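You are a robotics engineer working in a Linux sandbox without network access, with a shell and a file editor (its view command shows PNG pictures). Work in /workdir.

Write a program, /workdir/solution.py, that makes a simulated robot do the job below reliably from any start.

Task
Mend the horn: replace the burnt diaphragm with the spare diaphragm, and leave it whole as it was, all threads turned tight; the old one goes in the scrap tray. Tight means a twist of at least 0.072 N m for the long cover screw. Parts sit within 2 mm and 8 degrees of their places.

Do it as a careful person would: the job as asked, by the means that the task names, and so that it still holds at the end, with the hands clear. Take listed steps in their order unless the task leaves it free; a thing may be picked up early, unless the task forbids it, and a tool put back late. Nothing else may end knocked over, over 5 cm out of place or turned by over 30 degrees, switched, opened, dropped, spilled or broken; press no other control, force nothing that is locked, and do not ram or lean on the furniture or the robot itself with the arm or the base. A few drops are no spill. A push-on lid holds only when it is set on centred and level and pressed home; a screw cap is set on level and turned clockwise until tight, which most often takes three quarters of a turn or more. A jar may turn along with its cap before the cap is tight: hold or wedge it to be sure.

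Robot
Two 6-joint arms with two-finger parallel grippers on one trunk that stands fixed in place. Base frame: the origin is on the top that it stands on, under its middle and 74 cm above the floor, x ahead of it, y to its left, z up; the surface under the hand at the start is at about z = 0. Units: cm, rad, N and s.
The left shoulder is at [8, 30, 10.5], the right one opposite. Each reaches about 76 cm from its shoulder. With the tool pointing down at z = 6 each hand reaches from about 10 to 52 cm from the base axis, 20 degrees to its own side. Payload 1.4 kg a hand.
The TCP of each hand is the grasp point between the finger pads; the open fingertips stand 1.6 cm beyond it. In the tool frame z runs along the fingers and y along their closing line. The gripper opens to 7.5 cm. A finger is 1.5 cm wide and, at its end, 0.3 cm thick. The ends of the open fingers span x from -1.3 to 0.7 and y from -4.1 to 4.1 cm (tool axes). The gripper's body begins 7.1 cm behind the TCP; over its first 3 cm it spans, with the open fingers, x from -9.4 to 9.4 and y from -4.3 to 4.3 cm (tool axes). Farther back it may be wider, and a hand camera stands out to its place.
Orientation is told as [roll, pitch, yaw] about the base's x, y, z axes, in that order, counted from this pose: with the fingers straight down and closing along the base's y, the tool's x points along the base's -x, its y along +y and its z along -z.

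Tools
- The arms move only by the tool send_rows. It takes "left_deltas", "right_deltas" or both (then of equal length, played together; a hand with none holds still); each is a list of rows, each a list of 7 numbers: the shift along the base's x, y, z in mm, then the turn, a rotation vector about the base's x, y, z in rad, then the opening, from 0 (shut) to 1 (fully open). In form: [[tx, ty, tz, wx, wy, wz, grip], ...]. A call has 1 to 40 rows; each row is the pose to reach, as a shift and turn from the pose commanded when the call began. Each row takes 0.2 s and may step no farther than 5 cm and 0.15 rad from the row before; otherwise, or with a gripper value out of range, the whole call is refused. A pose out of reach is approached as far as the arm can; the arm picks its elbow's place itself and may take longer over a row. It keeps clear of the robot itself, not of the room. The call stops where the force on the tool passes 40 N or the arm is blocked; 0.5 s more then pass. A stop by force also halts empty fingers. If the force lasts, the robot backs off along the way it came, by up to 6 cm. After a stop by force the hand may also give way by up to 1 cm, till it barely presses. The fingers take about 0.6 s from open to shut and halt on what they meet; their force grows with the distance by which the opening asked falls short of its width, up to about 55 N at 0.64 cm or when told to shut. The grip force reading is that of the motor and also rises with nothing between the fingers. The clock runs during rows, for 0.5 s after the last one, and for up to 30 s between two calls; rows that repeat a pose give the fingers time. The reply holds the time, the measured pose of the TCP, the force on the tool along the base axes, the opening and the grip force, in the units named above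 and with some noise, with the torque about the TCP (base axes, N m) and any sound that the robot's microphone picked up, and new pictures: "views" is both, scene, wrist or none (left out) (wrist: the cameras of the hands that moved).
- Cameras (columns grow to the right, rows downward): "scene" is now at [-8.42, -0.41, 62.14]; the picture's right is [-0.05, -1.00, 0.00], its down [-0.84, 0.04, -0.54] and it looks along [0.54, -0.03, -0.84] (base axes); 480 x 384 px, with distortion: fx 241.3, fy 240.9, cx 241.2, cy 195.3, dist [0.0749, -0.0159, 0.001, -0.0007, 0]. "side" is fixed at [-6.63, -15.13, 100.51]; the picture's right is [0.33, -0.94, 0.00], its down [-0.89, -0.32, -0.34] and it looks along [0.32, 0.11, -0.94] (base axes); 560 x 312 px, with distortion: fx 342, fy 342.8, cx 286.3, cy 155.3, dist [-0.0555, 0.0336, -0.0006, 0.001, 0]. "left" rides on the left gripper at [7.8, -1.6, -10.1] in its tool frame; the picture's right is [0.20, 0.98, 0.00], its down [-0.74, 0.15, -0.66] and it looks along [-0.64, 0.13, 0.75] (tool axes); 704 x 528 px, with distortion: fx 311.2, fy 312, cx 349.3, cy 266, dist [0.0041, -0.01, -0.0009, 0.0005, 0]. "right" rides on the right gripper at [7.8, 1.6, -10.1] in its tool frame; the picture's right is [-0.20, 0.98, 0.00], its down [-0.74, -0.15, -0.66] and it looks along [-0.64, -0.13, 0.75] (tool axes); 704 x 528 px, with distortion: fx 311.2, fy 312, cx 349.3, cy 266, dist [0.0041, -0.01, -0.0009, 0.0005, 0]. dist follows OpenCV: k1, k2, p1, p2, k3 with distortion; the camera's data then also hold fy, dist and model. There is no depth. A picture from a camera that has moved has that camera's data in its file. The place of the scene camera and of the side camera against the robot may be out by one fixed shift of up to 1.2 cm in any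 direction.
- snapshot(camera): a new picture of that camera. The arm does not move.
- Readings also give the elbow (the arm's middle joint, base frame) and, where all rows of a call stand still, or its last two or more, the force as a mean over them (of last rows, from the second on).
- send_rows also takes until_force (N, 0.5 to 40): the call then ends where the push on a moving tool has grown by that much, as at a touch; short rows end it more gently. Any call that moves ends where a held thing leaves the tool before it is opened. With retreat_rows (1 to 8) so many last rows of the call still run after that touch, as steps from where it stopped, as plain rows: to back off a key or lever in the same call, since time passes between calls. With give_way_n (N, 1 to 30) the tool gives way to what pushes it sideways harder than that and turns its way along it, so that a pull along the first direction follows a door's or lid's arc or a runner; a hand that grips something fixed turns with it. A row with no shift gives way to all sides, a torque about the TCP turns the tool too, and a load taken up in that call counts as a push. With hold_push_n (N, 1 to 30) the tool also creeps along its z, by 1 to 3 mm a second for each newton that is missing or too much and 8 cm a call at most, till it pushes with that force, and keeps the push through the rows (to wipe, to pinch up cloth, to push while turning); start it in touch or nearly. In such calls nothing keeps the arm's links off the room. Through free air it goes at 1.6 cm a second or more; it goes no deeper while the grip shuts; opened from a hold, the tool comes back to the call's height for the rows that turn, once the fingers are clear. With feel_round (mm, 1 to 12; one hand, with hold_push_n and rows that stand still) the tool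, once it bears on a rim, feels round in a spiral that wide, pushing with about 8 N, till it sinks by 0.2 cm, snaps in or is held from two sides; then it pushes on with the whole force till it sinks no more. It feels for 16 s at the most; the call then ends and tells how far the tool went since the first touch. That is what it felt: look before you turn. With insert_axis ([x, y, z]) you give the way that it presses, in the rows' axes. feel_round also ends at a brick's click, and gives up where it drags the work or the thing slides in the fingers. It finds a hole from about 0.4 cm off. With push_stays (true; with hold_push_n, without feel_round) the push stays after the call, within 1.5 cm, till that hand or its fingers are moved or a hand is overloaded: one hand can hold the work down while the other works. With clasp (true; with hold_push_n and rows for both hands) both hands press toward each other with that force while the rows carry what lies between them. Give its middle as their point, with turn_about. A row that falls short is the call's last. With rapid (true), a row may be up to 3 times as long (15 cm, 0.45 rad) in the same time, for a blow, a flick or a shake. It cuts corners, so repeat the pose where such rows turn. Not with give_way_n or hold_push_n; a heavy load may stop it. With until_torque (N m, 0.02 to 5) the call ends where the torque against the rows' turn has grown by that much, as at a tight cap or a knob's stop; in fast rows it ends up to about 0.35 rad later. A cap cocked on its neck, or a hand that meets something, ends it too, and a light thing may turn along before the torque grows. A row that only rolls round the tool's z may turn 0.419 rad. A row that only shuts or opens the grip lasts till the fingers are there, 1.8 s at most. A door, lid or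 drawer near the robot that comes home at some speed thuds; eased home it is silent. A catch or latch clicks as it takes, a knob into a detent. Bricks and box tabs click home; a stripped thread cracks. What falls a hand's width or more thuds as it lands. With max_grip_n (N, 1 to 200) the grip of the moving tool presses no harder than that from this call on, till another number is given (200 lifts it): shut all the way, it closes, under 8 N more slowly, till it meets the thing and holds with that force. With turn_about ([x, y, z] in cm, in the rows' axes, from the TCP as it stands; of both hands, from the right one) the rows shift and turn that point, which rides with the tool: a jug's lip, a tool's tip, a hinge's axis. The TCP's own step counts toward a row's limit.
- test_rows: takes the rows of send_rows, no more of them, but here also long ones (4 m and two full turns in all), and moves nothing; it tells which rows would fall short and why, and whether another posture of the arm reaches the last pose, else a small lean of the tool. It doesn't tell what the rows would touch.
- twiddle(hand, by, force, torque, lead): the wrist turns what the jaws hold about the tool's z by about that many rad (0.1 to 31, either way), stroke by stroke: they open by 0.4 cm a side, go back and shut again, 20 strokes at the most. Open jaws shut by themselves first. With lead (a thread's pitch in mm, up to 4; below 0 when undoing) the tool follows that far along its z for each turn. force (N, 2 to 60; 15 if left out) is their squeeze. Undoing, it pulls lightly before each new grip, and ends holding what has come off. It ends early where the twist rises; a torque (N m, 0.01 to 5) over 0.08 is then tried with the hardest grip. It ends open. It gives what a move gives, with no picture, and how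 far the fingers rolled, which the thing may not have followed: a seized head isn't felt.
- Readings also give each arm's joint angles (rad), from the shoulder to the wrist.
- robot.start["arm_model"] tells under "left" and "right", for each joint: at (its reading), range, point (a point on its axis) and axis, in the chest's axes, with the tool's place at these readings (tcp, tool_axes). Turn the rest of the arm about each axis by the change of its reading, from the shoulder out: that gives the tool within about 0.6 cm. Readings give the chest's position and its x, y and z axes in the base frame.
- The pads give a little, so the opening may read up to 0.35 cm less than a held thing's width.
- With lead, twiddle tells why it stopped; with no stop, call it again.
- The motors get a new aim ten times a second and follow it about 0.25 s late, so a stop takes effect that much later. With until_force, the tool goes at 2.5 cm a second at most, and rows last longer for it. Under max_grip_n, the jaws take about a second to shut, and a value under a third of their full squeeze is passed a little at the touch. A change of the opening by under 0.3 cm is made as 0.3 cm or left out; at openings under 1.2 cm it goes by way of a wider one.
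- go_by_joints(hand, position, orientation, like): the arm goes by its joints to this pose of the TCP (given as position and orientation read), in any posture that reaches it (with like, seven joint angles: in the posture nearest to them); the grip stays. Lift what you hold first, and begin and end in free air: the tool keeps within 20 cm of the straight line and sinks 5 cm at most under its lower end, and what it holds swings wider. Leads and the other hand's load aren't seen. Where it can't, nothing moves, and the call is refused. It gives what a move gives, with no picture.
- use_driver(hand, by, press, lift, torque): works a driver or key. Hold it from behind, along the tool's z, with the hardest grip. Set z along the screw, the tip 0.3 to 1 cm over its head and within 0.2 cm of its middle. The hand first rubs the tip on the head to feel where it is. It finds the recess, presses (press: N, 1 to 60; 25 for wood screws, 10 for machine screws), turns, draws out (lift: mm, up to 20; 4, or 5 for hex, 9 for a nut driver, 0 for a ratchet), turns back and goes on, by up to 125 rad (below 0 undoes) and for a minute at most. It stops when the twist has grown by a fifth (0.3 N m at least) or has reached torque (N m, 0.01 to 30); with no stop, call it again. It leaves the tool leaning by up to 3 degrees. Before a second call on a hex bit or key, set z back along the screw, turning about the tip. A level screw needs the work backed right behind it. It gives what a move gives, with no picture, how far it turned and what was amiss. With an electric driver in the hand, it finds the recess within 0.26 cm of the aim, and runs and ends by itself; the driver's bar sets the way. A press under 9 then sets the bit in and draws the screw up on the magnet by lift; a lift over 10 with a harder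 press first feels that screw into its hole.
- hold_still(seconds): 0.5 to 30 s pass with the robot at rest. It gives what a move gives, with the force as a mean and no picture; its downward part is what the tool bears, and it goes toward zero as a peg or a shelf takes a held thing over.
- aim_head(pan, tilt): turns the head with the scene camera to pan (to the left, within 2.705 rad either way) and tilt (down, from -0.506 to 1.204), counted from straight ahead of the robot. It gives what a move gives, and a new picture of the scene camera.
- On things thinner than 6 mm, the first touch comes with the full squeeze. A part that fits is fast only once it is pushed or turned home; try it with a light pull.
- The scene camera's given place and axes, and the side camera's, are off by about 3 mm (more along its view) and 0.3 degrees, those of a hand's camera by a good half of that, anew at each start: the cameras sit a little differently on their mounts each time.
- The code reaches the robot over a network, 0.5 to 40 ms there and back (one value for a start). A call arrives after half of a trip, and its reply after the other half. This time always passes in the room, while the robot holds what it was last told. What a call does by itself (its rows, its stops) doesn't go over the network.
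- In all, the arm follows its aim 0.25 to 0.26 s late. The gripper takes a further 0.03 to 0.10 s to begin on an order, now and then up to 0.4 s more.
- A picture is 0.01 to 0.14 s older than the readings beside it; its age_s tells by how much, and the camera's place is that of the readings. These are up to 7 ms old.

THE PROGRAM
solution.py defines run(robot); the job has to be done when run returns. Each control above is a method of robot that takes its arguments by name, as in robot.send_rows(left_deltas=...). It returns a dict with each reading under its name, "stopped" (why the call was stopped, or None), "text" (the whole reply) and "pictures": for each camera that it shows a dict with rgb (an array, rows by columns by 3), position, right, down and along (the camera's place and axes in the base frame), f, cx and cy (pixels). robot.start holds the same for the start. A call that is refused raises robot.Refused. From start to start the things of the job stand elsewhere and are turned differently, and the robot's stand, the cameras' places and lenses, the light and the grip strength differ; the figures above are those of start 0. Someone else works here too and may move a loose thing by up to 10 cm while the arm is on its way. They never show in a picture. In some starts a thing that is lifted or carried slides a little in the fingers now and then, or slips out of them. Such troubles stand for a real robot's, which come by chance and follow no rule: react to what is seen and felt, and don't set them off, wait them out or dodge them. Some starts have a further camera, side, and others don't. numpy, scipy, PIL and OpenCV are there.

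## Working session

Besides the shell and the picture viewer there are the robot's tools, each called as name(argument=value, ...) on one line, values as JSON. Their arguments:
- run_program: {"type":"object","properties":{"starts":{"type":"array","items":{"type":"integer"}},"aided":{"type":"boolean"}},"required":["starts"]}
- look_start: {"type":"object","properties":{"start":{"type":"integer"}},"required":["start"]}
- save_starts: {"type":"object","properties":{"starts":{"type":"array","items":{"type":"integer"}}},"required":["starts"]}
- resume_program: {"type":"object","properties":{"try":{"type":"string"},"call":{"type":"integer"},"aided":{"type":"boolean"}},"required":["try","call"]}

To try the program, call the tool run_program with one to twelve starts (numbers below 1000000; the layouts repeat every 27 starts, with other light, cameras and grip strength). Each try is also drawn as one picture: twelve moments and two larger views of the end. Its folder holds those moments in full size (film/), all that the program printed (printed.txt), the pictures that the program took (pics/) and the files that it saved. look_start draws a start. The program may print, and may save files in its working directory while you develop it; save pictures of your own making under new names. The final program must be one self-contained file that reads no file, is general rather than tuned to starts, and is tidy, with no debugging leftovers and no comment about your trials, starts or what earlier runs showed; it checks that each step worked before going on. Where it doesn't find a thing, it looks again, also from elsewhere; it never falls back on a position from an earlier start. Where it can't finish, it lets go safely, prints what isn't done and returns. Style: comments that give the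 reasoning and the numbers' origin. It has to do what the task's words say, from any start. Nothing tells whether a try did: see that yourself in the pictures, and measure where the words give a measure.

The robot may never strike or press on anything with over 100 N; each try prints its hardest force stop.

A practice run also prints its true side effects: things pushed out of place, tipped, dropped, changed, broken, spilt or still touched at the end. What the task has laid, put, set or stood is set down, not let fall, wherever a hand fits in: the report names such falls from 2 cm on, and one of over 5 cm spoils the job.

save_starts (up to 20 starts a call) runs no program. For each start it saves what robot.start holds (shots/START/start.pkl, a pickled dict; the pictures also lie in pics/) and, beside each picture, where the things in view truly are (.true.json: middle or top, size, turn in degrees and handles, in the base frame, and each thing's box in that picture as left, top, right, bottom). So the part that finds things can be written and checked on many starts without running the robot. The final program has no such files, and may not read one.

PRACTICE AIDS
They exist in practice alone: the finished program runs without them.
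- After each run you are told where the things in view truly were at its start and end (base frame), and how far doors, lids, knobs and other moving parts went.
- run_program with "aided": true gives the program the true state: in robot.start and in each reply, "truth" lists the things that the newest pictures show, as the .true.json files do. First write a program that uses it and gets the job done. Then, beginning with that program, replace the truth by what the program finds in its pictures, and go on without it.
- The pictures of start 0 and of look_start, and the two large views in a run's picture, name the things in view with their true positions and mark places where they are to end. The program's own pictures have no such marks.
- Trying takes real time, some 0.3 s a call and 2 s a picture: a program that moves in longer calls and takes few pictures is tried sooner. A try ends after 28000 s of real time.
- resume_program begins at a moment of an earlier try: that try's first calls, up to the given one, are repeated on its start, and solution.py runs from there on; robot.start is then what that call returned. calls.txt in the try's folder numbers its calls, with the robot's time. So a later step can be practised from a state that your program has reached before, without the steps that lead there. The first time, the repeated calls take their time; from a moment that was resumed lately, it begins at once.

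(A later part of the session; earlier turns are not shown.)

```bash
cd /workdir; python3 -c "
import json,pickle,os
for s in range(40):
    if not os.path.exists(f'shots/{s}'): continue
    t=json.load(open(f'shots/{s}/pics/000_scene.true.json'))['things']
    d=pickle.load(open(f'shots/{s}/start.pkl','rb'))
    print('==',s,list(d['pictures']), d['left_position'],d['right_position'],d['head pan, tilt'], d['pictures']['scene']['position'])
    o=[]
    for x in sorted(t,key=lambda x:x['name']):
        if 'centre' in x and 'yaw' in x: o.append(f\"{x['name'][:14]}:{x['centre'][0]},{x['centre'][1]},{x['yaw']:.0f}\")
    print('   ',' | '.join(o))
"
```

```text
== 0 ['scene', 'right', 'left', 'side'] [39.7, 29.49, 11.27] [39.9, -29.5, 11.82] [-0.054, 1.002] [-8.42 -0.41 62.14]
    blue driver co:38.2,-10.0,-90 | cross screwdri:51.6,-45.1,-13 | electric cross:43.6,-43.1,-13 | leaflet:58.5,-14.1,-89 | pink packing p:28.3,-28.0,-90 | scrap tray:38.8,18.0,-90 | screw block:26.8,6.0,-90 | spare diaphrag:18.2,-11.6,173 | speaker horn:37.8,-10.0,-90 | spirit bottle:23.3,-38.0,-91 | tool block:47.6,-44.2,-13
== 1 ['scene', 'right', 'left', 'side'] [39.12, 29.42, 11.14] [39.85, -29.62, 11.91] [-0.024, 0.887] [-7.62 -0.21 63.07]
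    blue driver co:33.2,-5.0,-90 | cross screwdri:42.8,-41.3,-37 | electric cross:36.2,-36.3,-37 | leaflet:55.0,-6.4,-89 | pink packing p:23.3,-23.0,-90 | scrap tray:33.8,23.0,-90 | screw block:21.8,11.0,-90 | spare diaphrag:18.3,-1.4,-55 | speaker horn:32.8,-5.0,-90 | spirit bottle:18.3,-33.0,-91 | tool block:39.5,-38.9,-37
== 2 ['scene', 'right', 'left', 'side'] [39.68, 29.51, 11.25] [39.73, -29.52, 11.87] [-0.096, 0.93] [-7.94 -0.78 62.72]
    blue driver co:38.2,-10.0,-90 | cross screwdri:49.5,-46.6,-13 | electric cross:41.5,-44.6,-13 | leaflet:60.9,-10.5,-90 | pink packing p:32.9,-26.0,-109 | scrap tray:38.8,18.0,-90 | screw block:26.8,6.0,-90 | spare diaphrag:28.2,-25.3,131 | speaker horn:37.8,-10.0,-90 | spirit bottle:23.3,-38.0,-91 | tool block:45.5,-45.6,-13
== 3 ['scene', 'right', 'left', 'side'] [39.42, 29.44, 11.33] [39.76, -29.46, 11.87] [-0.281, 0.843] [-7.69 -2.41 63.44]
    blue driver co:33.2,-15.0,-90 | cross screwdri:43.8,-44.3,4 | electric cross:35.5,-44.8,4 | leaflet:61.4,-22.2,-88 | pink packing p:23.3,-33.0,-90 | scrap tray:33.8,13.0,-90 | screw block:21.8,1.0,-90 | spare diaphrag:44.2,-12.4,105 | speaker horn:32.8,-15.0,-90 | spirit bottle:18.3,-43.0,-91 | tool block:39.7,-44.6,4
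== 4 ['scene', 'right', 'left', 'side'] [39.75, 29.48, 11.02] [38.8, -22.03, 11.94] [-0.113, 1.026] [-8.62 -0.84 61.97]
    blue driver co:28.2,-15.0,-90 | cross screwdri:42.1,-45.2,-4 | electric cross:33.9,-44.6,-4 | leaflet:51.2,-16.9,-97 | long cover scr:31.9,-15.0,-90 | pink packing p:18.3,-33.0,-90 | scrap tray:28.8,13.0,-90 | screw block:16.8,1.0,-90 | spare diaphrag:14.6,-21.0,101 | speaker horn:27.8,-15.0,-90 | spirit bottle:13.3,-43.0,-91 | tool block:38.0,-44.9,-4
== 5 ['scene', 'right', 'left', 'side'] [39.62, 29.5, 11.23] [39.69, -29.48, 11.86] [-0.094, 0.766] [-6.95 -0.85 64.13]
    blue driver co:38.2,-10.0,-90 | cross screwdri:41.0,-39.4,13 | electric cross:32.9,-41.1,13 | leaflet:63.5,-15.4,-95 | pink packing p:28.3,-28.0,-90 | scrap tray:38.8,18.0,-90 | screw block:26.8,6.0,-90 | spare diaphrag:40.4,-26.7,146 | speaker horn:37.8,-10.0,-90 | spirit bottle:23.3,-38.0,-91 | tool block:37.0,-40.3,13
== 6 ['scene', 'right', 'left', 'side'] [39.32, 29.55, 11.42] [38.63, -22.17, 11.9] [0.26, 0.951] [-8.31  2.04 62.54]
    blue driver co:38.2,-10.0,-90 | cross screwdri:50.3,-33.0,26 | electric cross:42.8,-36.5,26 | leaflet:66.8,-1.6,-91 | long cover scr:41.9,-10.0,-90 | long cover scr:35.8,-13.6,-90 | pink packing p:28.3,-28.0,-90 | scrap tray:38.8,18.0,-90 | screw block:26.8,6.0,-90 | spare diaphrag:25.5,-8.3,79 | speaker horn:37.8,-10.0,-90 | spirit bottle:23.3,-38.0,-91 | tool block:46.6,-34.8,26
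== 7 ['scene', 'right', 'left', 'side'] [39.49, 29.46, 11.29] [39.72, -29.48, 11.86] [0.213, 0.892] [-7.84  1.77 63.03]
    blue driver co:38.2,-10.0,-90 | cross screwdri:52.6,-40.4,1 | electric cross:44.3,-40.4,1 | leaflet:62.8,-12.4,-99 | pink packing p:19.3,-20.4,-83 | scrap tray:38.8,18.0,-90 | screw block:26.8,6.0,-90 | spare diaphrag:21.9,-14.8,-164 | speaker horn:37.8,-10.0,-90 | spirit bottle:23.3,-38.0,-91 | tool block:48.5,-40.5,1
== 8 ['scene', 'right', 'left', 'side'] [39.6, 29.49, 11.32] [38.79, -22.07, 11.91] [-0.031, 1.052] [-8.78 -0.22 61.78]
    blue driver co:33.2,-10.0,-90 | cross screwdri:46.3,-38.9,-3 | electric cross:38.1,-38.2,-3 | leaflet:56.2,-8.6,-96 | long cover scr:36.9,-10.0,-90 | pink packing p:23.3,-28.0,-90 | scrap tray:33.8,18.0,-90 | screw block:21.8,6.0,-90 | spare diaphrag:13.0,-17.1,150 | speaker horn:32.8,-10.0,-90 | tool block:42.2,-38.6,-3
== 9 ['scene', 'right', 'left', 'side'] [39.84, 29.53, 11.62] [39.55, -29.46, 12.04] [0.042, 0.965] [-8.14  0.34 62.44]
    blue driver co:28.2,-10.0,-90 | leaflet:57.0,-12.4,-87 | pink packing p:18.3,-28.0,-90 | scrap tray:28.8,18.0,-90 | screw block:16.8,6.0,-90 | spare diaphrag:40.1,-13.5,-74 | speaker horn:27.8,-10.0,-90 | tool block:29.2,-44.6,-29
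== 10 ['scene', 'right', 'left', 'side'] [39.89, 29.49, 11.17] [38.74, -22.17, 11.82] [-0.258, 0.915] [-8.06 -2.09 62.84]
    blue driver co:33.2,-15.0,-90 | cross screwdri:45.6,-37.6,15 | electric cross:37.6,-39.7,15 | leaflet:63.2,-15.0,-90 | long cover scr:36.9,-15.0,-90 | pink packing p:23.3,-33.0,-90 | scrap tray:33.8,13.0,-90 | screw block:21.8,1.0,-90 | spare diaphrag:47.8,-8.3,86 | speaker horn:32.8,-15.0,-90 | spirit bottle:18.3,-43.0,-91 | tool block:41.7,-38.7,15
== 11 ['scene', 'right', 'left', 'side'] [39.66, 29.47, 11.81] [29.25, -37.42, 12.41] [0.473, 0.932] [-8.8   3.69 62.71]
    blue driver co:33.2,5.0,-90 | cross screwdri:48.6,-26.2,-12 | electric cross:40.6,-24.3,-12 | leaflet:57.8,13.8,-83 | pink packing p:17.5,-12.4,-121 | scrap tray:33.8,33.0,-90 | screw block:21.8,21.0,-90 | spare diaphrag:20.1,-10.7,-167 | speaker horn:32.8,5.0,-90 | spirit bottle:18.3,-23.0,-91 | tool block:44.6,-25.3,-12
== 12 ['scene', 'right', 'left', 'side'] [39.69, 29.5, 11.76] [29.26, -37.71, 12.54] [0.469, 0.906] [-8.63  3.73 62.91]
    blue driver co:33.2,5.0,-90 | cross screwdri:45.5,-30.5,-19 | electric cross:37.8,-27.7,-17 | leaflet:56.9,3.8,-105 | pink packing p:23.3,-13.0,-90 | scrap tray:33.8,33.0,-90 | screw block:21.8,21.0,-90 | spare diaphrag:15.5,0.4,167 | speaker horn:32.8,5.0,-90 | spirit bottle:18.3,-23.0,-91 | tool block:41.6,-29.2,-19
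== 13 ['scene', 'right', 'left', 'side'] [39.71, 29.53, 11.64] [29.3, -37.47, 12.27] [0.511, 0.771] [-8.1   4.43 64.08]
    blue driver co:33.2,5.0,-90 | cross screwdri:44.4,-25.0,-31 | electric cross:37.3,-20.7,-31 | leaflet:60.5,7.9,-91 | pink packing p:23.3,-13.0,-90 | scrap tray:33.8,33.0,-90 | screw block:21.8,21.0,-90 | spare diaphrag:44.2,11.7,-68 | speaker horn:32.8,5.0,-90 | spirit bottle:18.3,-23.0,-91 | tool block:40.8,-22.9,-31
== 14 ['scene', 'right', 'left', 'side'] [39.71, 29.46, 11.3] [38.75, -22.13, 11.89] [-0.147, 1.136] [-9.5  -0.95 61.21]
    blue driver co:33.2,-5.0,-90 | cross screwdri:46.2,-40.6,-24 | electric cross:38.7,-37.1,-24 | leaflet:58.5,-2.3,-92 | pink packing p:23.3,-23.0,-90 | scrap tray:33.8,23.0,-90 | screw block:21.8,11.0,-90 | spare diaphrag:34.8,-19.6,153 | speaker horn:32.8,-5.0,-90 | spirit bottle:18.3,-33.0,-91 | tool block:42.4,-38.9,-24
== 15 ['scene', 'right', 'left', 'side'] [39.6, 29.48, 11.17] [38.79, -22.01, 11.76] [0.047, 0.942] [-8.    0.38 62.62]
    blue driver co:33.2,-5.0,-90 | cross screwdri:39.9,-33.5,7 | electric cross:31.9,-34.9,12 | leaflet:58.5,-14.3,-87 | pink packing p:23.3,-23.0,-90 | scrap tray:33.8,23.0,-90 | screw block:21.8,11.0,-90 | spare diaphrag:37.9,-20.8,-3 | speaker horn:32.8,-5.0,-90 | spirit bottle:18.3,-33.0,-91 | tool block:35.8,-34.2,7
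== 16 ['scene', 'right', 'left', 'side'] [39.72, 29.45, 10.36] [39.69, -29.48, 11.81] [-0.173, 0.771] [-7.08 -1.55 64.08]
    blue driver co:38.2,-10.0,-90 | cross screwdri:44.9,-45.7,10 | electric cross:36.7,-47.0,10 | leaflet:65.6,-8.9,-97 | pink packing p:28.3,-28.0,-90 | scrap tray:38.8,18.0,-90 | screw block:26.8,6.0,-90 | spare diaphrag:35.8,-28.8,104 | speaker horn:37.8,-10.0,-90 | spirit bottle:23.3,-38.0,-91 | tool block:40.8,-46.4,10
== 17 ['scene', 'right', 'left', 'side'] [39.58, 29.51, 11.31] [39.48, -29.47, 11.98] [-0.175, 1.15] [-9.65 -1.12 61.11]
    blue driver co:33.2,-15.0,-90 | cross screwdri:42.2,-44.4,18 | electric cross:34.3,-46.9,18 | leaflet:62.2,-20.2,-89 | pink packing p:23.3,-33.0,-90 | scrap tray:33.8,13.0,-90 | screw block:21.8,1.0,-90 | spare diaphrag:37.7,-33.1,106 | speaker horn:32.8,-15.0,-90 | spirit bottle:18.3,-43.0,-91 | tool block:38.3,-45.7,18
== 18 ['scene', 'right', 'left', 'side'] [39.83, 29.41, 11.18] [38.63, -22.14, 11.89] [0.075, 1.042] [-8.72  0.55 61.85]
    blue driver co:33.2,-5.0,-90 | cross screwdri:47.2,-41.2,-22 | electric cross:39.5,-38.0,-22 | leaflet:57.8,2.1,-82 | pink packing p:14.8,-15.7,-113 | scrap tray:33.8,23.0,-90 | screw block:21.8,11.0,-90 | spare diaphrag:16.3,-18.8,-102 | speaker horn:32.8,-5.0,-90 | spirit bottle:18.3,-33.0,-91 | tool block:43.3,-39.7,-22
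== 19 ['scene', 'right', 'left', 'side'] [39.66, 29.48, 11.35] [39.52, -29.45, 12.0] [-0.012, 1.0] [-8.39 -0.1  62.16]
    blue driver co:38.2,-10.0,-90 | cross screwdri:47.5,-45.6,13 | electric cross:39.5,-47.3,13 | leaflet:60.5,-3.6,-83 | pink packing p:28.3,-28.0,-90 | scrap tray:38.8,18.0,-90 | screw block:26.8,6.0,-90 | spare diaphrag:17.8,-15.3,49 | speaker horn:37.8,-10.0,-90 | spirit bottle:23.3,-38.0,-91 | tool block:43.5,-46.5,13
== 20 ['scene', 'right', 'left', 'side'] [39.65, 29.45, 11.37] [39.76, -29.51, 12.02] [-0.024, 1.007] [-8.44 -0.18 62.12]
    blue driver co:28.2,-10.0,-90 | cross screwdri:39.8,-46.2,-29 | electric cross:32.6,-42.0,-29 | leaflet:52.2,-7.2,-81 | pink packing p:29.7,-28.4,-117 | scrap tray:28.8,18.0,-90 | screw block:16.8,6.0,-90 | spare diaphrag:28.4,-26.1,-121 | speaker horn:27.8,-10.0,-90 | tool block:36.2,-44.1,-29
== 21 ['scene', 'right', 'left', 'side'] [39.68, 29.48, 11.93] [38.8, -22.1, 12.58] [-0.093, 0.942] [-8.01 -0.74 62.62]
    blue driver co:38.2,-10.0,-90 | cross screwdri:49.3,-36.3,-20 | electric cross:41.6,-33.4,-20 | leaflet:68.2,-10.0,-90 | long cover scr:41.9,-10.0,-90 | long cover scr:35.8,-13.6,-90 | pink packing p:28.3,-28.0,-90 | scrap tray:38.8,18.0,-90 | screw block:26.8,6.0,-90 | spare diaphrag:19.5,-12.7,-147 | speaker horn:37.8,-10.0,-90 | spirit bottle:23.3,-38.0,-91 | tool block:45.4,-34.9,-20
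== 22 ['scene', 'right', 'left', 'side'] [39.83, 29.45, 11.33] [39.73, -29.46, 11.84] [-0.178, 0.7] [-6.74 -1.67 64.73]
    blue driver co:38.2,-10.0,-90 | cross screwdri:44.5,-46.3,-21 | electric cross:36.8,-43.2,-21 | leaflet:61.5,-4.3,-95 | pink packing p:28.3,-28.0,-90 | scrap tray:38.8,18.0,-90 | screw block:26.8,6.0,-90 | spare diaphrag:41.1,-32.0,137 | speaker horn:37.8,-10.0,-90 | spirit bottle:23.3,-38.0,-91 | tool block:40.6,-44.8,-21
== 23 ['scene', 'right', 'left', 'side'] [39.56, 29.54, 11.24] [39.65, -29.51, 11.9] [0.058, 0.932] [-7.92  0.47 62.7 ]
    blue driver co:33.2,-5.0,-90 | cross screwdri:41.5,-42.7,-20 | electric cross:33.8,-39.7,-20 | leaflet:58.1,8.6,-91 | pink packing p:17.9,-9.0,-65 | scrap tray:33.8,23.0,-90 | screw block:21.8,11.0,-90 | spare diaphrag:13.4,-6.5,23 | speaker horn:32.8,-5.0,-90 | spirit bottle:18.3,-33.0,-91 | tool block:37.6,-41.2,-20
== 24 ['scene', 'right', 'left', 'side'] [39.8, 29.51, 11.31] [39.6, -29.43, 11.92] [-0.267, 1.136] [-9.66 -1.73 61.21]
    blue driver co:33.2,-15.0,-90 | cross screwdri:40.0,-49.3,-9 | electric cross:31.9,-47.9,-9 | leaflet:55.4,-14.4,-97 | long cover scr:36.9,-15.0,-90 | pink packing p:23.3,-33.0,-90 | scrap tray:33.8,13.0,-90 | screw block:21.8,1.0,-90 | spare diaphrag:19.6,-21.6,-9 | speaker horn:32.8,-15.0,-90 | spirit bottle:18.3,-43.0,-91 | tool block:36.0,-48.7,-9
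== 25 ['scene', 'right', 'left', 'side'] [39.61, 29.53, 11.2] [39.66, -29.49, 11.85] [-0.112, 0.902] [-7.77 -0.92 62.94]
    blue driver co:38.2,-10.0,-90 | cross screwdri:45.1,-44.9,24 | electric cross:37.4,-48.1,24 | leaflet:64.0,-19.6,-92 | pink packing p:28.3,-28.0,-90 | scrap tray:38.8,18.0,-90 | screw block:26.8,6.0,-90 | spare diaphrag:24.2,-13.8,41 | speaker horn:37.8,-10.0,-90 | spirit bottle:23.3,-38.0,-91 | tool block:41.3,-46.5,24
== 26 ['scene', 'right', 'left', 'side'] [39.6, 29.47, 11.28] [39.85, -29.41, 11.86] [-0.023, 1.028] [-8.59 -0.17 61.96]
    blue driver co:33.2,-5.0,-90 | cross screwdri:41.0,-39.8,2 | electric cross:32.7,-40.0,2 | leaflet:57.7,-7.3,-74 | pink packing p:23.3,-23.0,-90 | scrap tray:33.8,23.0,-90 | screw block:21.8,11.0,-90 | spare diaphrag:19.4,-14.2,-134 | speaker horn:32.8,-5.0,-90 | spirit bottle:18.3,-33.0,-91 | tool block:36.8,-40.0,2
== 27 ['scene', 'right', 'left', 'side'] [39.66, 29.47, 11.28] [39.89, -29.47, 11.85] [0.332, 1.141] [-9.84  2.12 61.16]
    blue driver co:38.2,-10.0,-90 | cross screwdri:51.6,-45.1,-13 | electric cross:43.6,-43.1,-13 | leaflet:58.5,-14.1,-89 | pink packing p:28.3,-28.0,-90 | scrap tray:38.8,18.0,-90 | screw block:26.8,6.0,-90 | spare diaphrag:18.2,-11.6,173 | speaker horn:37.8,-10.0,-90 | spirit bottle:23.3,-38.0,-91 | tool block:47.6,-44.2,-13
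== 28 ['scene', 'right', 'left', 'side'] [39.15, 29.43, 10.94] [39.85, -29.79, 11.85] [0.133, 0.916] [-7.89  1.08 62.82]
    blue driver co:33.2,-5.0,-90 | cross screwdri:42.8,-41.3,-37 | electric cross:36.2,-36.3,-37 | leaflet:55.0,-6.4,-89 | pink packing p:23.3,-23.0,-90 | scrap tray:33.8,23.0,-90 | screw block:21.8,11.0,-90 | spare diaphrag:18.3,-1.4,-55 | speaker horn:32.8,-5.0,-90 | spirit bottle:18.3,-33.0,-91 | tool block:39.5,-38.9,-37
== 29 ['scene', 'right', 'left', 'side'] [39.68, 29.49, 11.25] [39.77, -29.52, 11.86] [-0.302, 0.874] [-7.91 -2.52 63.19]
    blue driver co:38.2,-10.0,-90 | cross screwdri:49.5,-46.6,-13 | electric cross:41.5,-44.6,-13 | leaflet:60.9,-10.5,-90 | pink packing p:32.9,-26.0,-109 | scrap tray:38.8,18.0,-90 | screw block:26.8,6.0,-90 | spare diaphrag:28.2,-25.3,131 | speaker horn:37.8,-10.0,-90 | spirit bottle:23.3,-38.0,-91 | tool block:45.5,-45.6,-13
== 30 ['scene', 'right', 'left', 'side'] [39.4, 29.47, 11.33] [39.75, -29.46, 11.86] [-0.096, 0.764] [-6.96 -0.87 64.14]
    blue driver co:33.2,-15.0,-90 | cross screwdri:43.8,-44.3,4 | electric cross:35.5,-44.8,4 | leaflet:61.4,-22.2,-88 | pink packing p:23.3,-33.0,-90 | scrap tray:33.8,13.0,-90 | screw block:21.8,1.0,-90 | spare diaphrag:44.2,-12.4,105 | speaker horn:32.8,-15.0,-90 | spirit bottle:18.3,-43.0,-91 | tool block:39.7,-44.6,4
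== 31 ['scene', 'right', 'left', 'side'] [39.77, 29.48, 11.05] [38.79, -22.03, 11.99] [-0.185, 1.108] [-9.33 -1.25 61.39]
    blue driver co:28.2,-15.0,-90 | cross screwdri:42.1,-45.2,-4 | electric cross:33.9,-44.6,-4 | leaflet:51.2,-16.9,-97 | long cover scr:31.9,-15.0,-90 | pink packing p:18.3,-33.0,-90 | scrap tray:28.8,13.0,-90 | screw block:16.8,1.0,-90 | spare diaphrag:14.6,-21.0,101 | speaker horn:27.8,-15.0,-90 | spirit bottle:13.3,-43.0,-91 | tool block:38.0,-44.9,-4
== 32 ['scene', 'right', 'left', 'side'] [39.63, 29.49, 11.22] [39.66, -29.47, 11.86] [0.028, 0.799] [-7.1   0.25 63.83]
    blue driver co:38.2,-10.0,-90 | cross screwdri:41.0,-39.4,13 | electric cross:32.9,-41.1,13 | leaflet:63.5,-15.4,-95 | pink packing p:28.3,-28.0,-90 | scrap tray:38.8,18.0,-90 | screw block:26.8,6.0,-90 | spare diaphrag:40.4,-26.7,146 | speaker horn:37.8,-10.0,-90 | spirit bottle:23.3,-38.0,-91 | tool block:37.0,-40.3,13
== 33 ['scene', 'right', 'left', 'side'] [39.33, 29.54, 11.41] [38.62, -22.17, 11.9] [-0.089, 1.028] [-8.63 -0.67 61.96]
    blue driver co:38.2,-10.0,-90 | cross screwdri:50.3,-33.0,26 | electric cross:42.8,-36.5,26 | leaflet:66.8,-1.6,-91 | long cover scr:41.9,-10.0,-90 | long cover scr:35.8,-13.6,-90 | pink packing p:28.3,-28.0,-90 | scrap tray:38.8,18.0,-90 | screw block:26.8,6.0,-90 | spare diaphrag:25.5,-8.3,79 | speaker horn:37.8,-10.0,-90 | tool block:46.6,-34.8,26
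== 34 ['scene', 'right', 'left', 'side'] [39.5, 29.47, 11.3] [39.72, -29.49, 11.85] [0.241, 0.955] [-8.3   1.89 62.52]
    blue driver co:38.2,-10.0,-90 | cross screwdri:52.6,-40.4,1 | electric cross:44.3,-40.4,1 | leaflet:62.8,-12.4,-99 | pink packing p:19.3,-20.4,-83 | scrap tray:38.8,18.0,-90 | screw block:26.8,6.0,-90 | spare diaphrag:21.9,-14.8,-164 | speaker horn:37.8,-10.0,-90 | spirit bottle:23.3,-38.0,-91 | tool block:48.5,-40.5,1
== 35 ['scene', 'right', 'left', 'side'] [39.63, 29.5, 11.33] [38.79, -22.07, 11.89] [0.042, 1.016] [-8.52  0.32 62.04]
    blue driver co:33.2,-10.0,-90 | cross screwdri:46.3,-38.9,-3 | electric cross:38.1,-38.2,-3 | leaflet:56.2,-8.6,-96 | long cover scr:36.9,-10.0,-90 | pink packing p:23.3,-28.0,-90 | scrap tray:33.8,18.0,-90 | screw block:21.8,6.0,-90 | spare diaphrag:13.0,-17.1,150 | speaker horn:32.8,-10.0,-90 | spirit bottle:18.3,-38.0,-91 | tool block:42.2,-38.6,-3
== 36 ['scene', 'right', 'left', 'side'] [39.81, 29.53, 11.37] [39.56, -29.46, 12.02] [-0.051, 0.843] [-7.36 -0.44 63.45]
    blue driver co:28.2,-10.0,-90 | cross screwdri:32.8,-46.6,-29 | electric cross:25.7,-42.5,-29 | leaflet:57.0,-12.4,-87 | pink packing p:18.3,-28.0,-90 | scrap tray:28.8,18.0,-90 | screw block:16.8,6.0,-90 | spare diaphrag:40.1,-13.5,-74 | speaker horn:27.8,-10.0,-90 | spirit bottle:13.3,-38.0,-91 | tool block:29.2,-44.6,-29
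== 37 ['scene', 'right', 'left', 'side'] [39.87, 29.51, 11.19] [38.77, -22.16, 11.85] [-0.159, 0.908] [-7.86 -1.31 62.9 ]
    blue driver co:33.2,-15.0,-90 | cross screwdri:45.6,-37.6,15 | electric cross:37.6,-39.7,15 | leaflet:63.2,-15.0,-90 | long cover scr:36.9,-15.0,-90 | pink packing p:23.3,-33.0,-90 | scrap tray:33.8,13.0,-90 | screw block:21.8,1.0,-90 | spare diaphrag:47.8,-8.3,86 | speaker horn:32.8,-15.0,-90 | spirit bottle:18.3,-43.0,-91 | tool block:41.7,-38.7,15
== 38 ['scene', 'right', 'left', 'side'] [39.69, 29.48, 11.8] [29.24, -37.43, 12.36] [0.206, 1.077] [-9.12  1.44 61.6 ]
    blue driver co:33.2,5.0,-90 | cross screwdri:48.6,-26.2,-12 | electric cross:40.6,-24.3,-12 | leaflet:57.8,13.8,-83 | pink packing p:17.5,-12.4,-121 | scrap tray:33.8,33.0,-90 | screw block:21.8,21.0,-90 | spare diaphrag:20.1,-10.7,-167 | speaker horn:32.8,5.0,-90 | spirit bottle:18.3,-23.0,-91 | tool block:44.6,-25.3,-12
== 39 ['scene', 'right', 'left', 'side'] [39.69, 29.52, 11.87] [29.45, -37.79, 12.6] [0.429, 1.145] [-10.1    2.71  61.14]
    blue driver co:33.2,5.0,-90 | cross screwdri:45.7,-30.6,-19 | electric cross:37.8,-27.7,-16 | leaflet:56.9,3.8,-105 | pink packing p:23.3,-13.0,-90 | scrap tray:33.8,33.0,-90 | screw block:21.8,21.0,-90 | spare diaphrag:15.5,0.4,167 | speaker horn:32.8,5.0,-90 | spirit bottle:18.3,-23.0,-91 | tool block:41.6,-29.2,-19
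```

```bash
cd /workdir; mkdir -p v; python3 -c "
import cv2,numpy as np
ims=[cv2.resize(cv2.imread(f'shots/{s}/pics/000_scene.png'),None,fx=2,fy=2,interpolation=cv2.INTER_CUBIC) for s in (0,3,11,20)]
cv2.imwrite('v/a.png',np.vstack([np.hstack(ims[:2]),np.hstack(ims[2:])]))
"
```

```text
(no output)
```

View /workdir/v/a.png

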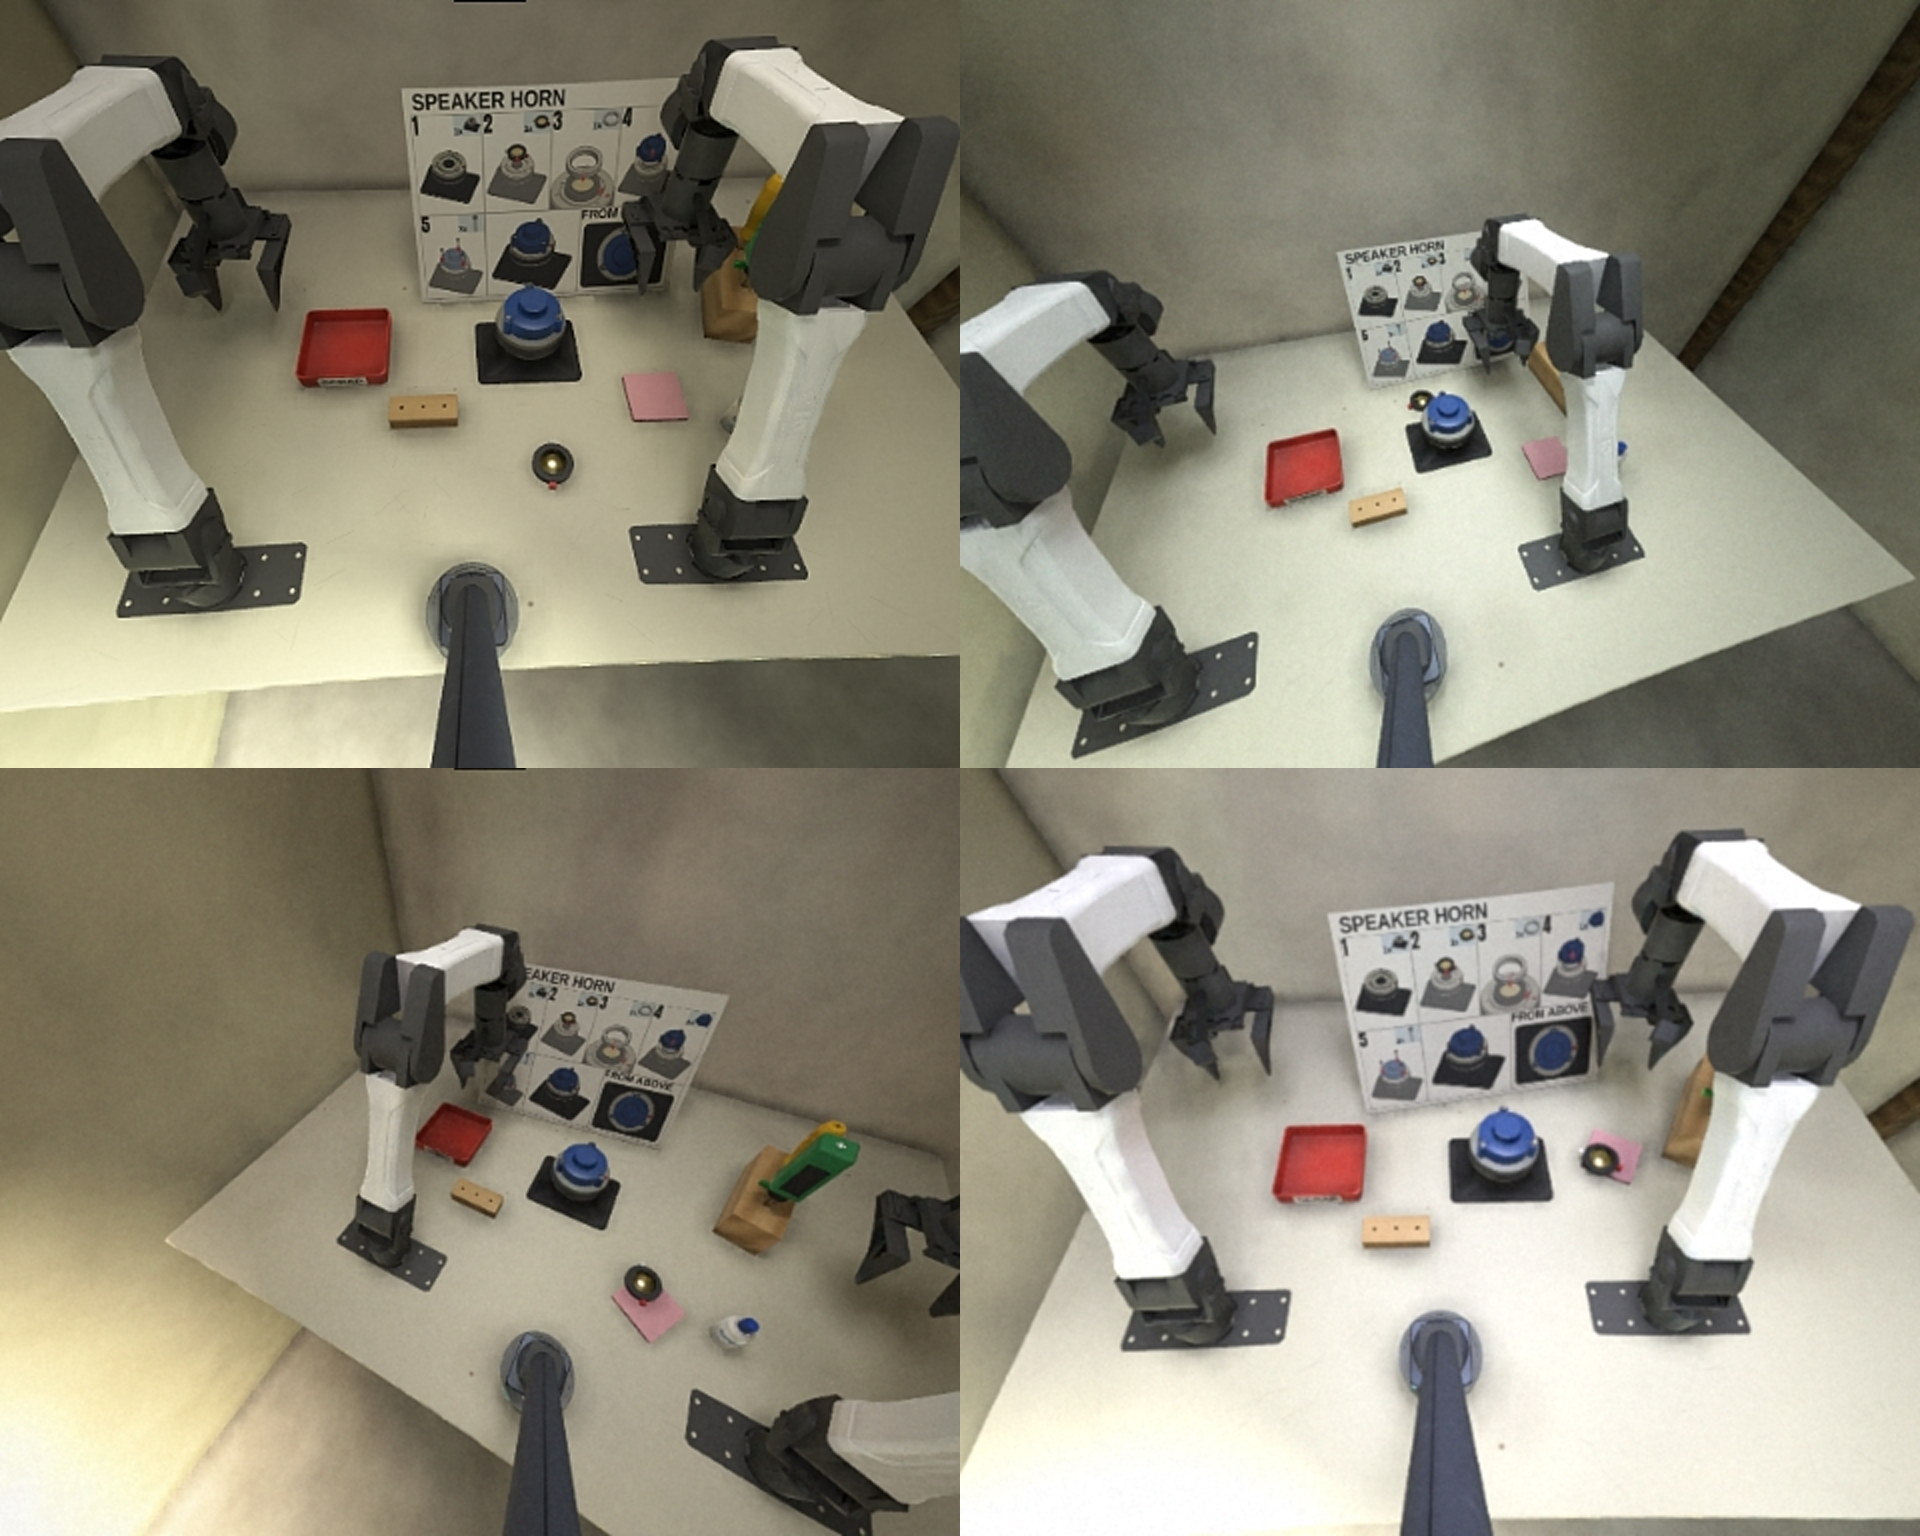

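```bash
cd /workdir; mkdir -p dev; cat > dev/kin.py <<'EOF'
import numpy as np, pickle
from scipy.spatial.transform import Rotation as Rot
from scipy.optimize import least_squares
d=pickle.load(open('/workdir/shots/0/start.pkl','rb'))
AM=d['arm_model']
R0=np.diag([-1.,1,-1])
def fk(side,q):
    m=AM[side]; p=np.array(m['tcp'],float); R=np.array(m['tool_axes'],float).T
    for i in range(6,-1,-1):
        if i==2: continue
        a=np.array(m['axis'][i]);a=a/np.linalg.norm(a); c=np.array(m['point'][i])
        Ri=Rot.from_rotvec(a*(q[i]-m['at'][i])).as_matrix()
        p=c+Ri@(p-c); R=Ri@R
    return p+np.array([0,0,10.5]),R
def ori(r,p,y): return Rot.from_euler('xyz',[r,p,y]).as_matrix()@R0
def ik(side,p,R,q0=None):
    m=AM[side]; idx=[0,1,3,4,5,6]
    lo=np.array([m['range'][i][0] for i in idx]);hi=np.array([m['range'][i][1] for i in idx])
    q=np.array(m['at'] if q0 is None else q0)
    def f(x):
        qq=q.copy();qq[idx]=x
        pp,RR=fk(side,qq)
        return np.r_[pp-p,20*Rot.from_matrix(RR@R.T).as_rotvec()]
    s=least_squares(f,np.clip(q[idx],lo+1e-3,hi-1e-3),bounds=(lo,hi))
    q[idx]=s.x
    return q,np.linalg.norm(s.fun)
if __name__=='__main__':
    for z in (2,10,15,20,25,28,30,32,34,36,38,40,42):
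        ok=[]
        for r in range(4,62,2):
            q,e=ik('right',np.array([6+r,-30,z]),ori(0,0,0))
            if e<0.02: ok.append(r)
        print(z,ok[:1],ok[-1:])
    for r in (22,30,36,42):
      for z in (10,20,30,35,40):
        q,e=ik('right',np.array([6+r,-30,z]),ori(0,0,0)); print(r,z,q.round(2),round(e,2))
EOF
python3 dev/kin.py
```

```text
2 [4] [46]
10 [4] [40]
15 [12] [34]
20 [] []
25 [] []
28 [] []
30 [] []
32 [] []
34 [] []
36 [] []
38 [] []
40 [] []
42 [] []
22 10 [ 0.   -0.03  0.    1.95  1.22  1.57 -0.  ] 0.0
22 20 [ 0.   -0.04  0.    1.6   1.54  1.57 -0.  ] 1.4
22 30 [-0.   -0.16  0.    1.46  1.54  1.57 -0.  ] 8.16
22 35 [-0.   -0.19  0.    1.36  1.54  1.57 -0.  ] 11.35
22 40 [-0.   -0.21  0.    1.25  1.54  1.57 -0.  ] 14.41
30 10 [-0.    0.28  0.    1.61  1.26  1.57 -0.  ] 0.0
30 20 [-0.    0.23  0.    1.3   1.54  1.57 -0.  ] 1.89
30 30 [-0.    0.09  0.    1.2   1.54  1.57 -0.  ] 7.98
30 35 [-0.    0.05  0.    1.12  1.54  1.57 -0.  ] 10.99
30 40 [-0.    0.02  0.    1.02  1.54  1.57 -0.  ] 13.96
36 10 [-0.    0.52  0.    1.26  1.36  1.57 -0.  ] 0.0
36 20 [-0.    0.42  0.    1.06  1.54  1.57 -0.  ] 3.06
36 30 [-0.    0.27  0.    0.98  1.54  1.57 -0.  ] 8.63
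36 35 [-0.    0.22  0.    0.92  1.54  1.57 -0.  ] 11.47
36 40 [-0.    0.19  0.    0.83  1.54  1.57 -0.  ] 14.33
42 10 [-0.    0.82  0.    0.77  1.54  1.57 -0.  ] 0.32
42 20 [-0.    0.6   0.    0.81  1.54  1.57 -0.  ] 4.78
42 30 [-0.    0.45  0.    0.76  1.54  1.57 -0.  ] 9.87
42 35 [-0.    0.4   0.    0.7   1.54  1.57 -0.  ] 12.55
42 40 [-0.    0.36  0.    0.63  1.54  1.57 -0.  ] 15.3
```

```bash
cd /workdir; cat > dev/base.py <<'EOF'
import numpy as np, cv2, pickle, os, time
from scipy.spatial.transform import Rotation as Rot
R0=np.diag([-1.,1,-1])
def ori(r,p,y): return Rot.from_euler('xyz',[r,p,y]).as_matrix()@R0
def rpy(R): return Rot.from_matrix(R@R0).as_euler('xyz')
class Bot:
    def __init__(s,robot):
        s.r=robot; s.last=robot.start; s.grip={h:min(1,robot.start[h+'_gripper_width']/7.5) for h in ('left','right')}
    def pose(s,h):
        return np.array(s.last[h+'_position'],float),ori(*s.last[h+'_orientation'])
    def rows(s,h,p,R,g=None,step=3.,astep=.12,n=1):
        p0,Rr=s.pose(h)
        d=np.array(p,float)-p0; w=Rot.from_matrix(R@Rr.T).as_rotvec()
        n=int(max(n,np.ceil(np.linalg.norm(d)/step),np.ceil(np.linalg.norm(w)/astep)))
        if g is not None: s.grip[h]=g
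        return [list(d*10*k/n)+list(w*k/n)+[s.grip[h]] for k in range(1,n+1)]
    def move(s,h,p,R,g=None,step=3.,astep=.12,n=1,**kw):
        rows=s.rows(h,p,R,g,step,astep,n)
        s.last=s.r.send_rows(**{h+'_deltas':rows},**kw)
        s.show(h,p)
        return s.last
    def show(s,h,p=None):
        L=s.last
        print(h,'t',L['t'],'aim',None if p is None else np.round(p,2),'at',L[h+'_position'],L[h+'_orientation'],'F',L[h+'_ft_force'],'w',L[h+'_gripper_width'],L[h+'_finger_force'],'q',L[h+'_joint angles'],'STOP' if L['stopped'] else '',L['stopped'] or '')
    def snap(s,c):
        o=s.r.snapshot(camera=c); return o['pictures'][c]
EOF
cat > solution.py <<'EOF'
import sys,os
sys.path.insert(0,'/workdir/dev')
print(os.getcwd(), os.listdir('.'))
from base import *
def run(robot):
    b=Bot(robot)
    print([a for a in dir(robot) if not a.startswith('_')])
    o=robot.test_rows(right_deltas=[[0,0,50,0,0,0,1],[-100,0,50,0,0,0,1],[-100,0,100,0,0,0,1],[-100,0,200,0,0,0,1]])
    print(o)
    b.move('right',[35,-29,22],ori(0,-.5,0),views='wrist')
    b.move('right',[40,-14,25],ori(0,-.8,0),views='wrist')
    print(b.last['text'])
    b.move('right',[48,-6,27],ori(0,-.9,0),views='wrist')
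    b.move('right',[48,-18,27],ori(0,-.9,0),views='wrist')
    b.move('right',[54,-6,32],ori(0,-1.0,0),views='wrist')
    b.move('right',[54,-18,32],ori(0,-1.0,0),views='wrist')
    b.move('right',[44,-10,20],ori(0,-.5,0),views='wrist')
    b.move('right',[38,-10,16],ori(0,0,0),views='both')
    b.move('right',[20,-12,16],ori(0,0,0),views='wrist')
    b.move('right',[20,-12,6],ori(0,0,0),views='wrist')
    b.move('right',[24,-26,15],ori(0,0,0),views='wrist')
    b.move('right',[32,-32,17],ori(0,-1.2,-.7),views='both')
    b.move('left',[30,6,8],ori(0,0,0),views='both')
EOF
```

```text
(no output)
```

run_program(starts=[0], aided=true)

```text
start 0: the program ran to its end; ended at 23 s after 14 calls; force stops 0; side effects: none; picture: runs/003_start0/film.png
truly, at the start (base frame, cm): spare diaphragm middle [18.2, -11.6, 0.8], turned 173.0 degrees; blue driver cover middle [38.2, -10.0, 9.8], turned -90.0 degrees; scrap top [38.8, 18.0, 0.4], turned -90.0 degrees; way bar (green end pushed in: it drives in; red: o middle [43.6, -42.7, 10.8], slid to -0.5 (shut -0.5, open 0.5); electric cross screwdriver middle [43.6, -43.1, 15.9], turned -13.0 degrees; electric cross screwdriver shaft middle [43.5, -43.2, 5.5], turned to 0.1 degrees (shut 0.0, open 360.0); scrap tray middle [38.8, 18.0, 1.5], turned -90.0 degrees; pink packing pad middle [28.3, -28.0, 0.4], turned -90.0 degrees; tool block middle [47.6, -44.2, 3.5], turned -13.0 degrees; cross screwdriver middle [51.6, -45.1, 10.1], turned -13.0 degrees; spirit bottle middle [23.3, -38.0, 4.1], turned -91.0 degrees; speaker horn middle [37.8, -10.0, 4.2], turned -90.0 degrees; leaflet middle [58.5, -14.1, 13.3], turned -89.0 degrees; screw block middle [26.8, 6.0, 1.3], turned -90.0 degrees
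truly, at the end (base frame, cm): spare diaphragm middle [18.2, -11.6, 0.8], turned 173.0 degrees; blue driver cover middle [38.2, -10.0, 9.8], turned -90.0 degrees; long cover screw middle [41.9, -10.0, 9.0], turned -90.0 degrees; long cover screw middle [35.8, -6.4, 9.0], turned -90.0 degrees; scrap top [38.8, 18.0, 0.4], turned -90.0 degrees; screw block middle [26.8, 6.0, 1.3], turned -90.0 degrees; electric cross screwdriver middle [43.6, -43.1, 15.9], turned -13.0 degrees; scrap tray middle [38.8, 18.0, 1.5], turned -90.0 degrees; way bar (green end pushed in: it drives in; red: o middle [43.6, -42.7, 10.8], slid to -0.5 (shut -0.5, open 0.5); spirit bottle middle [23.3, -38.0, 4.1], turned -91.0 degrees; pink packing pad middle [28.3, -28.0, 0.4], turned -90.0 degrees; electric cross screwdriver shaft middle [43.5, -43.2, 5.5], turned to 0.1 degrees (shut 0.0, open 360.0); speaker horn middle [37.8, -10.0, 4.2], turned -90.0 degrees; tool block middle [47.6, -44.2, 3.5], turned -13.0 degrees; cross screwdriver middle [51.6, -45.1, 10.1], turned -13.0 degrees; leaflet middle [58.5, -14.1, 13.3], turned -89.0 degrees
truly, parts that move: way bar (green end pushed in: it drives in; red: o slides from -5 (shut) to 5 (open) mm: -5 at the start, -5 to -5 on the way, -5 at the end; electric cross screwdriver shaft turns from 0 (shut) to 360 (open) degrees: 0.1 at the start, 0.1 to 0.1 on the way, 0.1 at the end
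on: [-0.009, 0.016, 0.0]
left_ft_force: [0.4, -0.2, 0.4]
left_ft_torque: [0.02, 0.0, 0.04]
left_gripper_width: 7.51
left_finger_force: 0.1
left_joint angles: [0.009, 0.44, 0.0, 1.337, 1.381, 1.562, 0.01]
left_elbow: [19.3, 29.89, 34.39]
right_position: [39.85, -14.11, 24.81]
right_orientation: [-0.007, -0.794, 0.007]
right_ft_force: [-1.6, -0.9, -0.9]
right_ft_torque: [-0.02, 0.06, 0.05]
right_gripper_width: 7.51
right_finger_force: 0.0
right_joint angles: [0.565, -0.035, 0.0, 1.508, 0.96, 1.963, 0.414]
right_elbow: [6.92, -29.38, 36.89]
right joints allow a turn about the tool's z of: [1.571, -2.618]
chest position: [0.0, 0.01, 10.5]
chest axes: [[1.0, 0.0, 0.0], [0.0, 1.0, 0.0], [0.0, 0.0, 1.0]]
head pan, tilt: [-0.054, 1.002]
right t 4.7 aim [48 -6 27] at [48.25, -5.63, 27.29] [0.028, -0.918, -0.021] F [-4.4, -4.5, -5.3] w 7.51 0.0 q [0.649, 0.379, 0.0, 0.984, 0.969, 2.063, 0.443]  
right t 6.2 aim [ 48 -18  27] at [48.1, -17.79, 26.76] [-0.028, -0.886, 0.012] F [3.8, 2.6, 4.0] w 7.51 0.1 q [0.374, 0.12, 0.0, 1.33, 0.843, 1.876, 0.236]  
right t 7.8 aim [54 -6 32] at [53.22, -6.72, 31.4] [0.005, -0.991, 0.011] F [-1.3, -0.6, -2.1] w 7.51 0.0 q [0.574, 0.712, 0.0, 0.29, 1.225, 2.03, 0.333]  
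right t 9.1 aim [ 54 -18  32] at [54.18, -17.91, 32.14] [0.0, -0.996, -0.012] F [4.2, 1.2, 2.8] w 7.51 0.1 q [0.323, 0.367, 0.0, 0.862, 0.944, 1.852, 0.187]  
right t 10.8 aim [ 44 -10  20] at [44.4, -10.5, 21.17] [0.009, -0.543, -0.012] F [-1.1, -1.4, -1.4] w 7.51 0.1 q [0.524, 0.382, 0.0, 1.054, 1.222, 1.829, 0.469]  
right t 12.2 aim [ 38 -10  16] at [40.3, -9.66, 17.36] [0.014, -0.201, 0.009] F [-5.3, -2.7, -3.7] w 7.51 0.1 q [0.518, 0.543, 0.0, 0.916, 1.501, 1.656, 0.501]  
right t 14.2 aim [ 20 -12  16] at [19.95, -12.45, 15.6] [-0.014, 0.033, -0.002] F [1.7, -0.1, 1.0] w 7.51 0.0 q [0.756, -0.033, 0.0, 1.742, 1.468, 1.559, 0.757]  
right t 15.5 aim [ 20 -12   6] at [19.68, -11.89, 6.38] [0.009, 0.003, -0.007] F [1.0, -0.1, 2.1] w 7.51 0.0 q [0.778, -0.033, 0.0, 2.105, 1.066, 1.56, 0.785]  
right t 17.3 aim [ 24 -26  15] at [23.96, -25.95, 14.23] [-0.007, 0.009, 0.0] F [-1.4, 0.8, -1.9] w 7.51 0.0 q [0.183, -0.161, 0.0, 1.906, 1.407, 1.576, 0.183]  
right t 20.3 aim [ 32 -32  17] at [31.86, -31.95, 17.35] [-0.014, -1.196, -0.684] F [1.1, 0.0, 2.1] w 7.51 0.1 q [0.429, -0.644, 0.0, 2.417, 0.543, 2.569, 0.653]  
left t 22.7 aim [30  6  8] at [29.54, 6.62, 8.2] [-0.006, 0.01, -0.005] F [-3.6, 4.2, -0.5] w 7.51 0.1 q [0.693, 0.368, 0.0, 1.56, 1.218, 1.56, 0.688]
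```

```bash
cd /workdir; ls -R runs/003_start0; head -c 2500 runs/003_start0/printed.txt; cat runs/003_start0/calls.txt | head -20
```

```text
runs/003_start0:
calls.txt
film
film.png
pics
printed.txt
solution.py

runs/003_start0/film:
00_0s.png
01_6s.png
02_6s.png
03_12s.png
04_12s.png
05_17s.png
06_17s.png
07_20s.png
08_20s.png
09_23s.png
10_23s.png
11_23s.png

runs/003_start0/pics:
000_left.json
000_left.png
000_right.json
000_right.png
000_scene.json
000_scene.png
000_side.json
000_side.png
002_right.json
002_right.png
003_right.json
003_right.png
004_right.json
004_right.png
005_right.json
005_right.png
007_right.json
007_right.png
008_right.json
008_right.png
009_right.json
009_right.png
010_right.json
010_right.png
010_scene.json
010_scene.png
011_right.json
011_right.png
012_right.json
012_right.png
013_right.json
013_right.png
015_right.json
015_right.png
015_scene.json
015_scene.png
016_left.json
016_left.png
016_scene.json
016_scene.png
/workdir/runs/003_start0 ['.link', 'solution.py', 'printed.txt', 'pics']
['Refused', 'start']
{'stopped': None, 'text': 'right hand would fall short: row 1, 2, 3, 4 (row 1: joint 4 at its end (1 is at the shoulder); short by 2.2 cm and 0.0 rad; no clear posture reaches the last pose from here)', 'right hand would fall short': 'row 1, 2, 3, 4 (row 1: joint 4 at its end (1 is at the shoulder); short by 2.2 cm and 0.0 rad; no clear posture reaches the last pose from here)', 'truth': [{'name': 'spare diaphragm', 'centre': [18.2, -11.6, 0.8], 'size': [7.0, 5.4, 1.6], 'yaw': 173.0, 'tilt': 0, 'foot_top_z': [0.0, 1.6]}, {'name': 'blue driver cover', 'centre': [38.2, -10.0, 9.8], 'size': [8.6, 8.7, 4.0], 'yaw': -90.0, 'tilt': 0, 'foot_top_z': [7.8, 11.8]}, {'name': 'scrap', 'top': [38.8, 18.0, 0.4], 'size': [12.4, 12.4], 'yaw': -90.0},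 {'name': 'way bar (green end pushed in: it drives in; red: o', 'centre': [43.6, -42.7, 10.8], 'moves': 'slides', 'axis': [-0.23, -0.97, 0.01], 'now': -0.5, 'shut_open': [-0.5, 0.5]}, {'name': 'electric cross screwdriver', 'centre': [43.6, -43.1, 15.9], 'size': [4.2, 4.2, 13.4], 'yaw': -13.0, 'tilt': 1, 'foot_top_z': [9.2, 22.6]}, {'name': 'electric cross screwdriver shaft', 'centre': [43.5, -43.2, 5.5], 'moves': 'turns', 'axis': [0.01, 0.01, 1.0], 'pivot': [43.4, -43.2, 0.6], 'now': 0.1, 'shut_open': [0.0, 360.0]}, {'name': 'scrap tray', 'centre': [38.8, 18.0, 1.5], 'size': [13.0, 13.0, 3.0], 'yaw': -90.0, 'tilt': 0, 'foot_top_z': [0.0, 3.0]}, {'name': 'pink packing pad', 'centre': [28.3, -28.0, 0.4], 'size': [8.0, 8.0, 0.8], 'yaw': -90.0, 'tilt': 0, 'foot_top_z': [0.0, 0.8]}, {'name': 'tool block', 'centre': [47.6, -44.2, 3.5], 'size': [19.0, 7.0, 7.0], 'yaw': -13.0, 'tilt': 0, 'foot_top_z': [0.0, 7.0]}, {'name': 'cross screwdriver', 'centre': [51.6, -45.1, 10.1], 'size': [3.2, 2.8, 19.0], 'yaw': -13.0, 'tilt': 1, 'foot_top_z': [0.6, 19.6]}, {'name': 'spirit bottle', 'centre': [23.3, -38.0, 4.1], 'size': [3.4, 3.4, 8.2], 'yaw': -91.0, 'tilt': 0, 'foot_top_z': [0.0, 8.2]}, {'name': 'speaker horn', 'centre': [37.8, -10.0, 4.2], 'size': [16.0, 12.0, 8.3], 'yaw': -90.0, 'tilt': 0, 'foot_top_z': [0.0, 8.3]}, {'name': 'leaflet', 'centre': [58.5, -14.1, 13.3], 'size': [42.0, 19.3, 26.5], 'yaw': -89.0, 'tilt': 0, 'foot_top_z': [0.0, 26.5]}, {'name': 'screw block', 'centre': [26.8, 6.0, 1.3], 'size': [9.6, 4.0, 2.6], 'yaw': -90.0, 'tilt': 0, 'foot_top_z': [0.0, 2.6]}], 'pictures': {}}
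right t 1.6 aim [ 35 -29  22] at [34.95, -29.22, 21.92] 1 0.1 s test_rows
2 1.6 s send_rows
3 3.3 s send_rows
4 4.7 s send_rows
5 6.2 s send_rows
6 7.8 s send_rows
7 9.1 s send_rows
8 10.8 s send_rows
9 12.2 s send_rows
10 14.2 s send_rows
11 15.5 s send_rows
12 17.3 s send_rows
13 20.3 s send_rows
14 22.7 s send_rows
```

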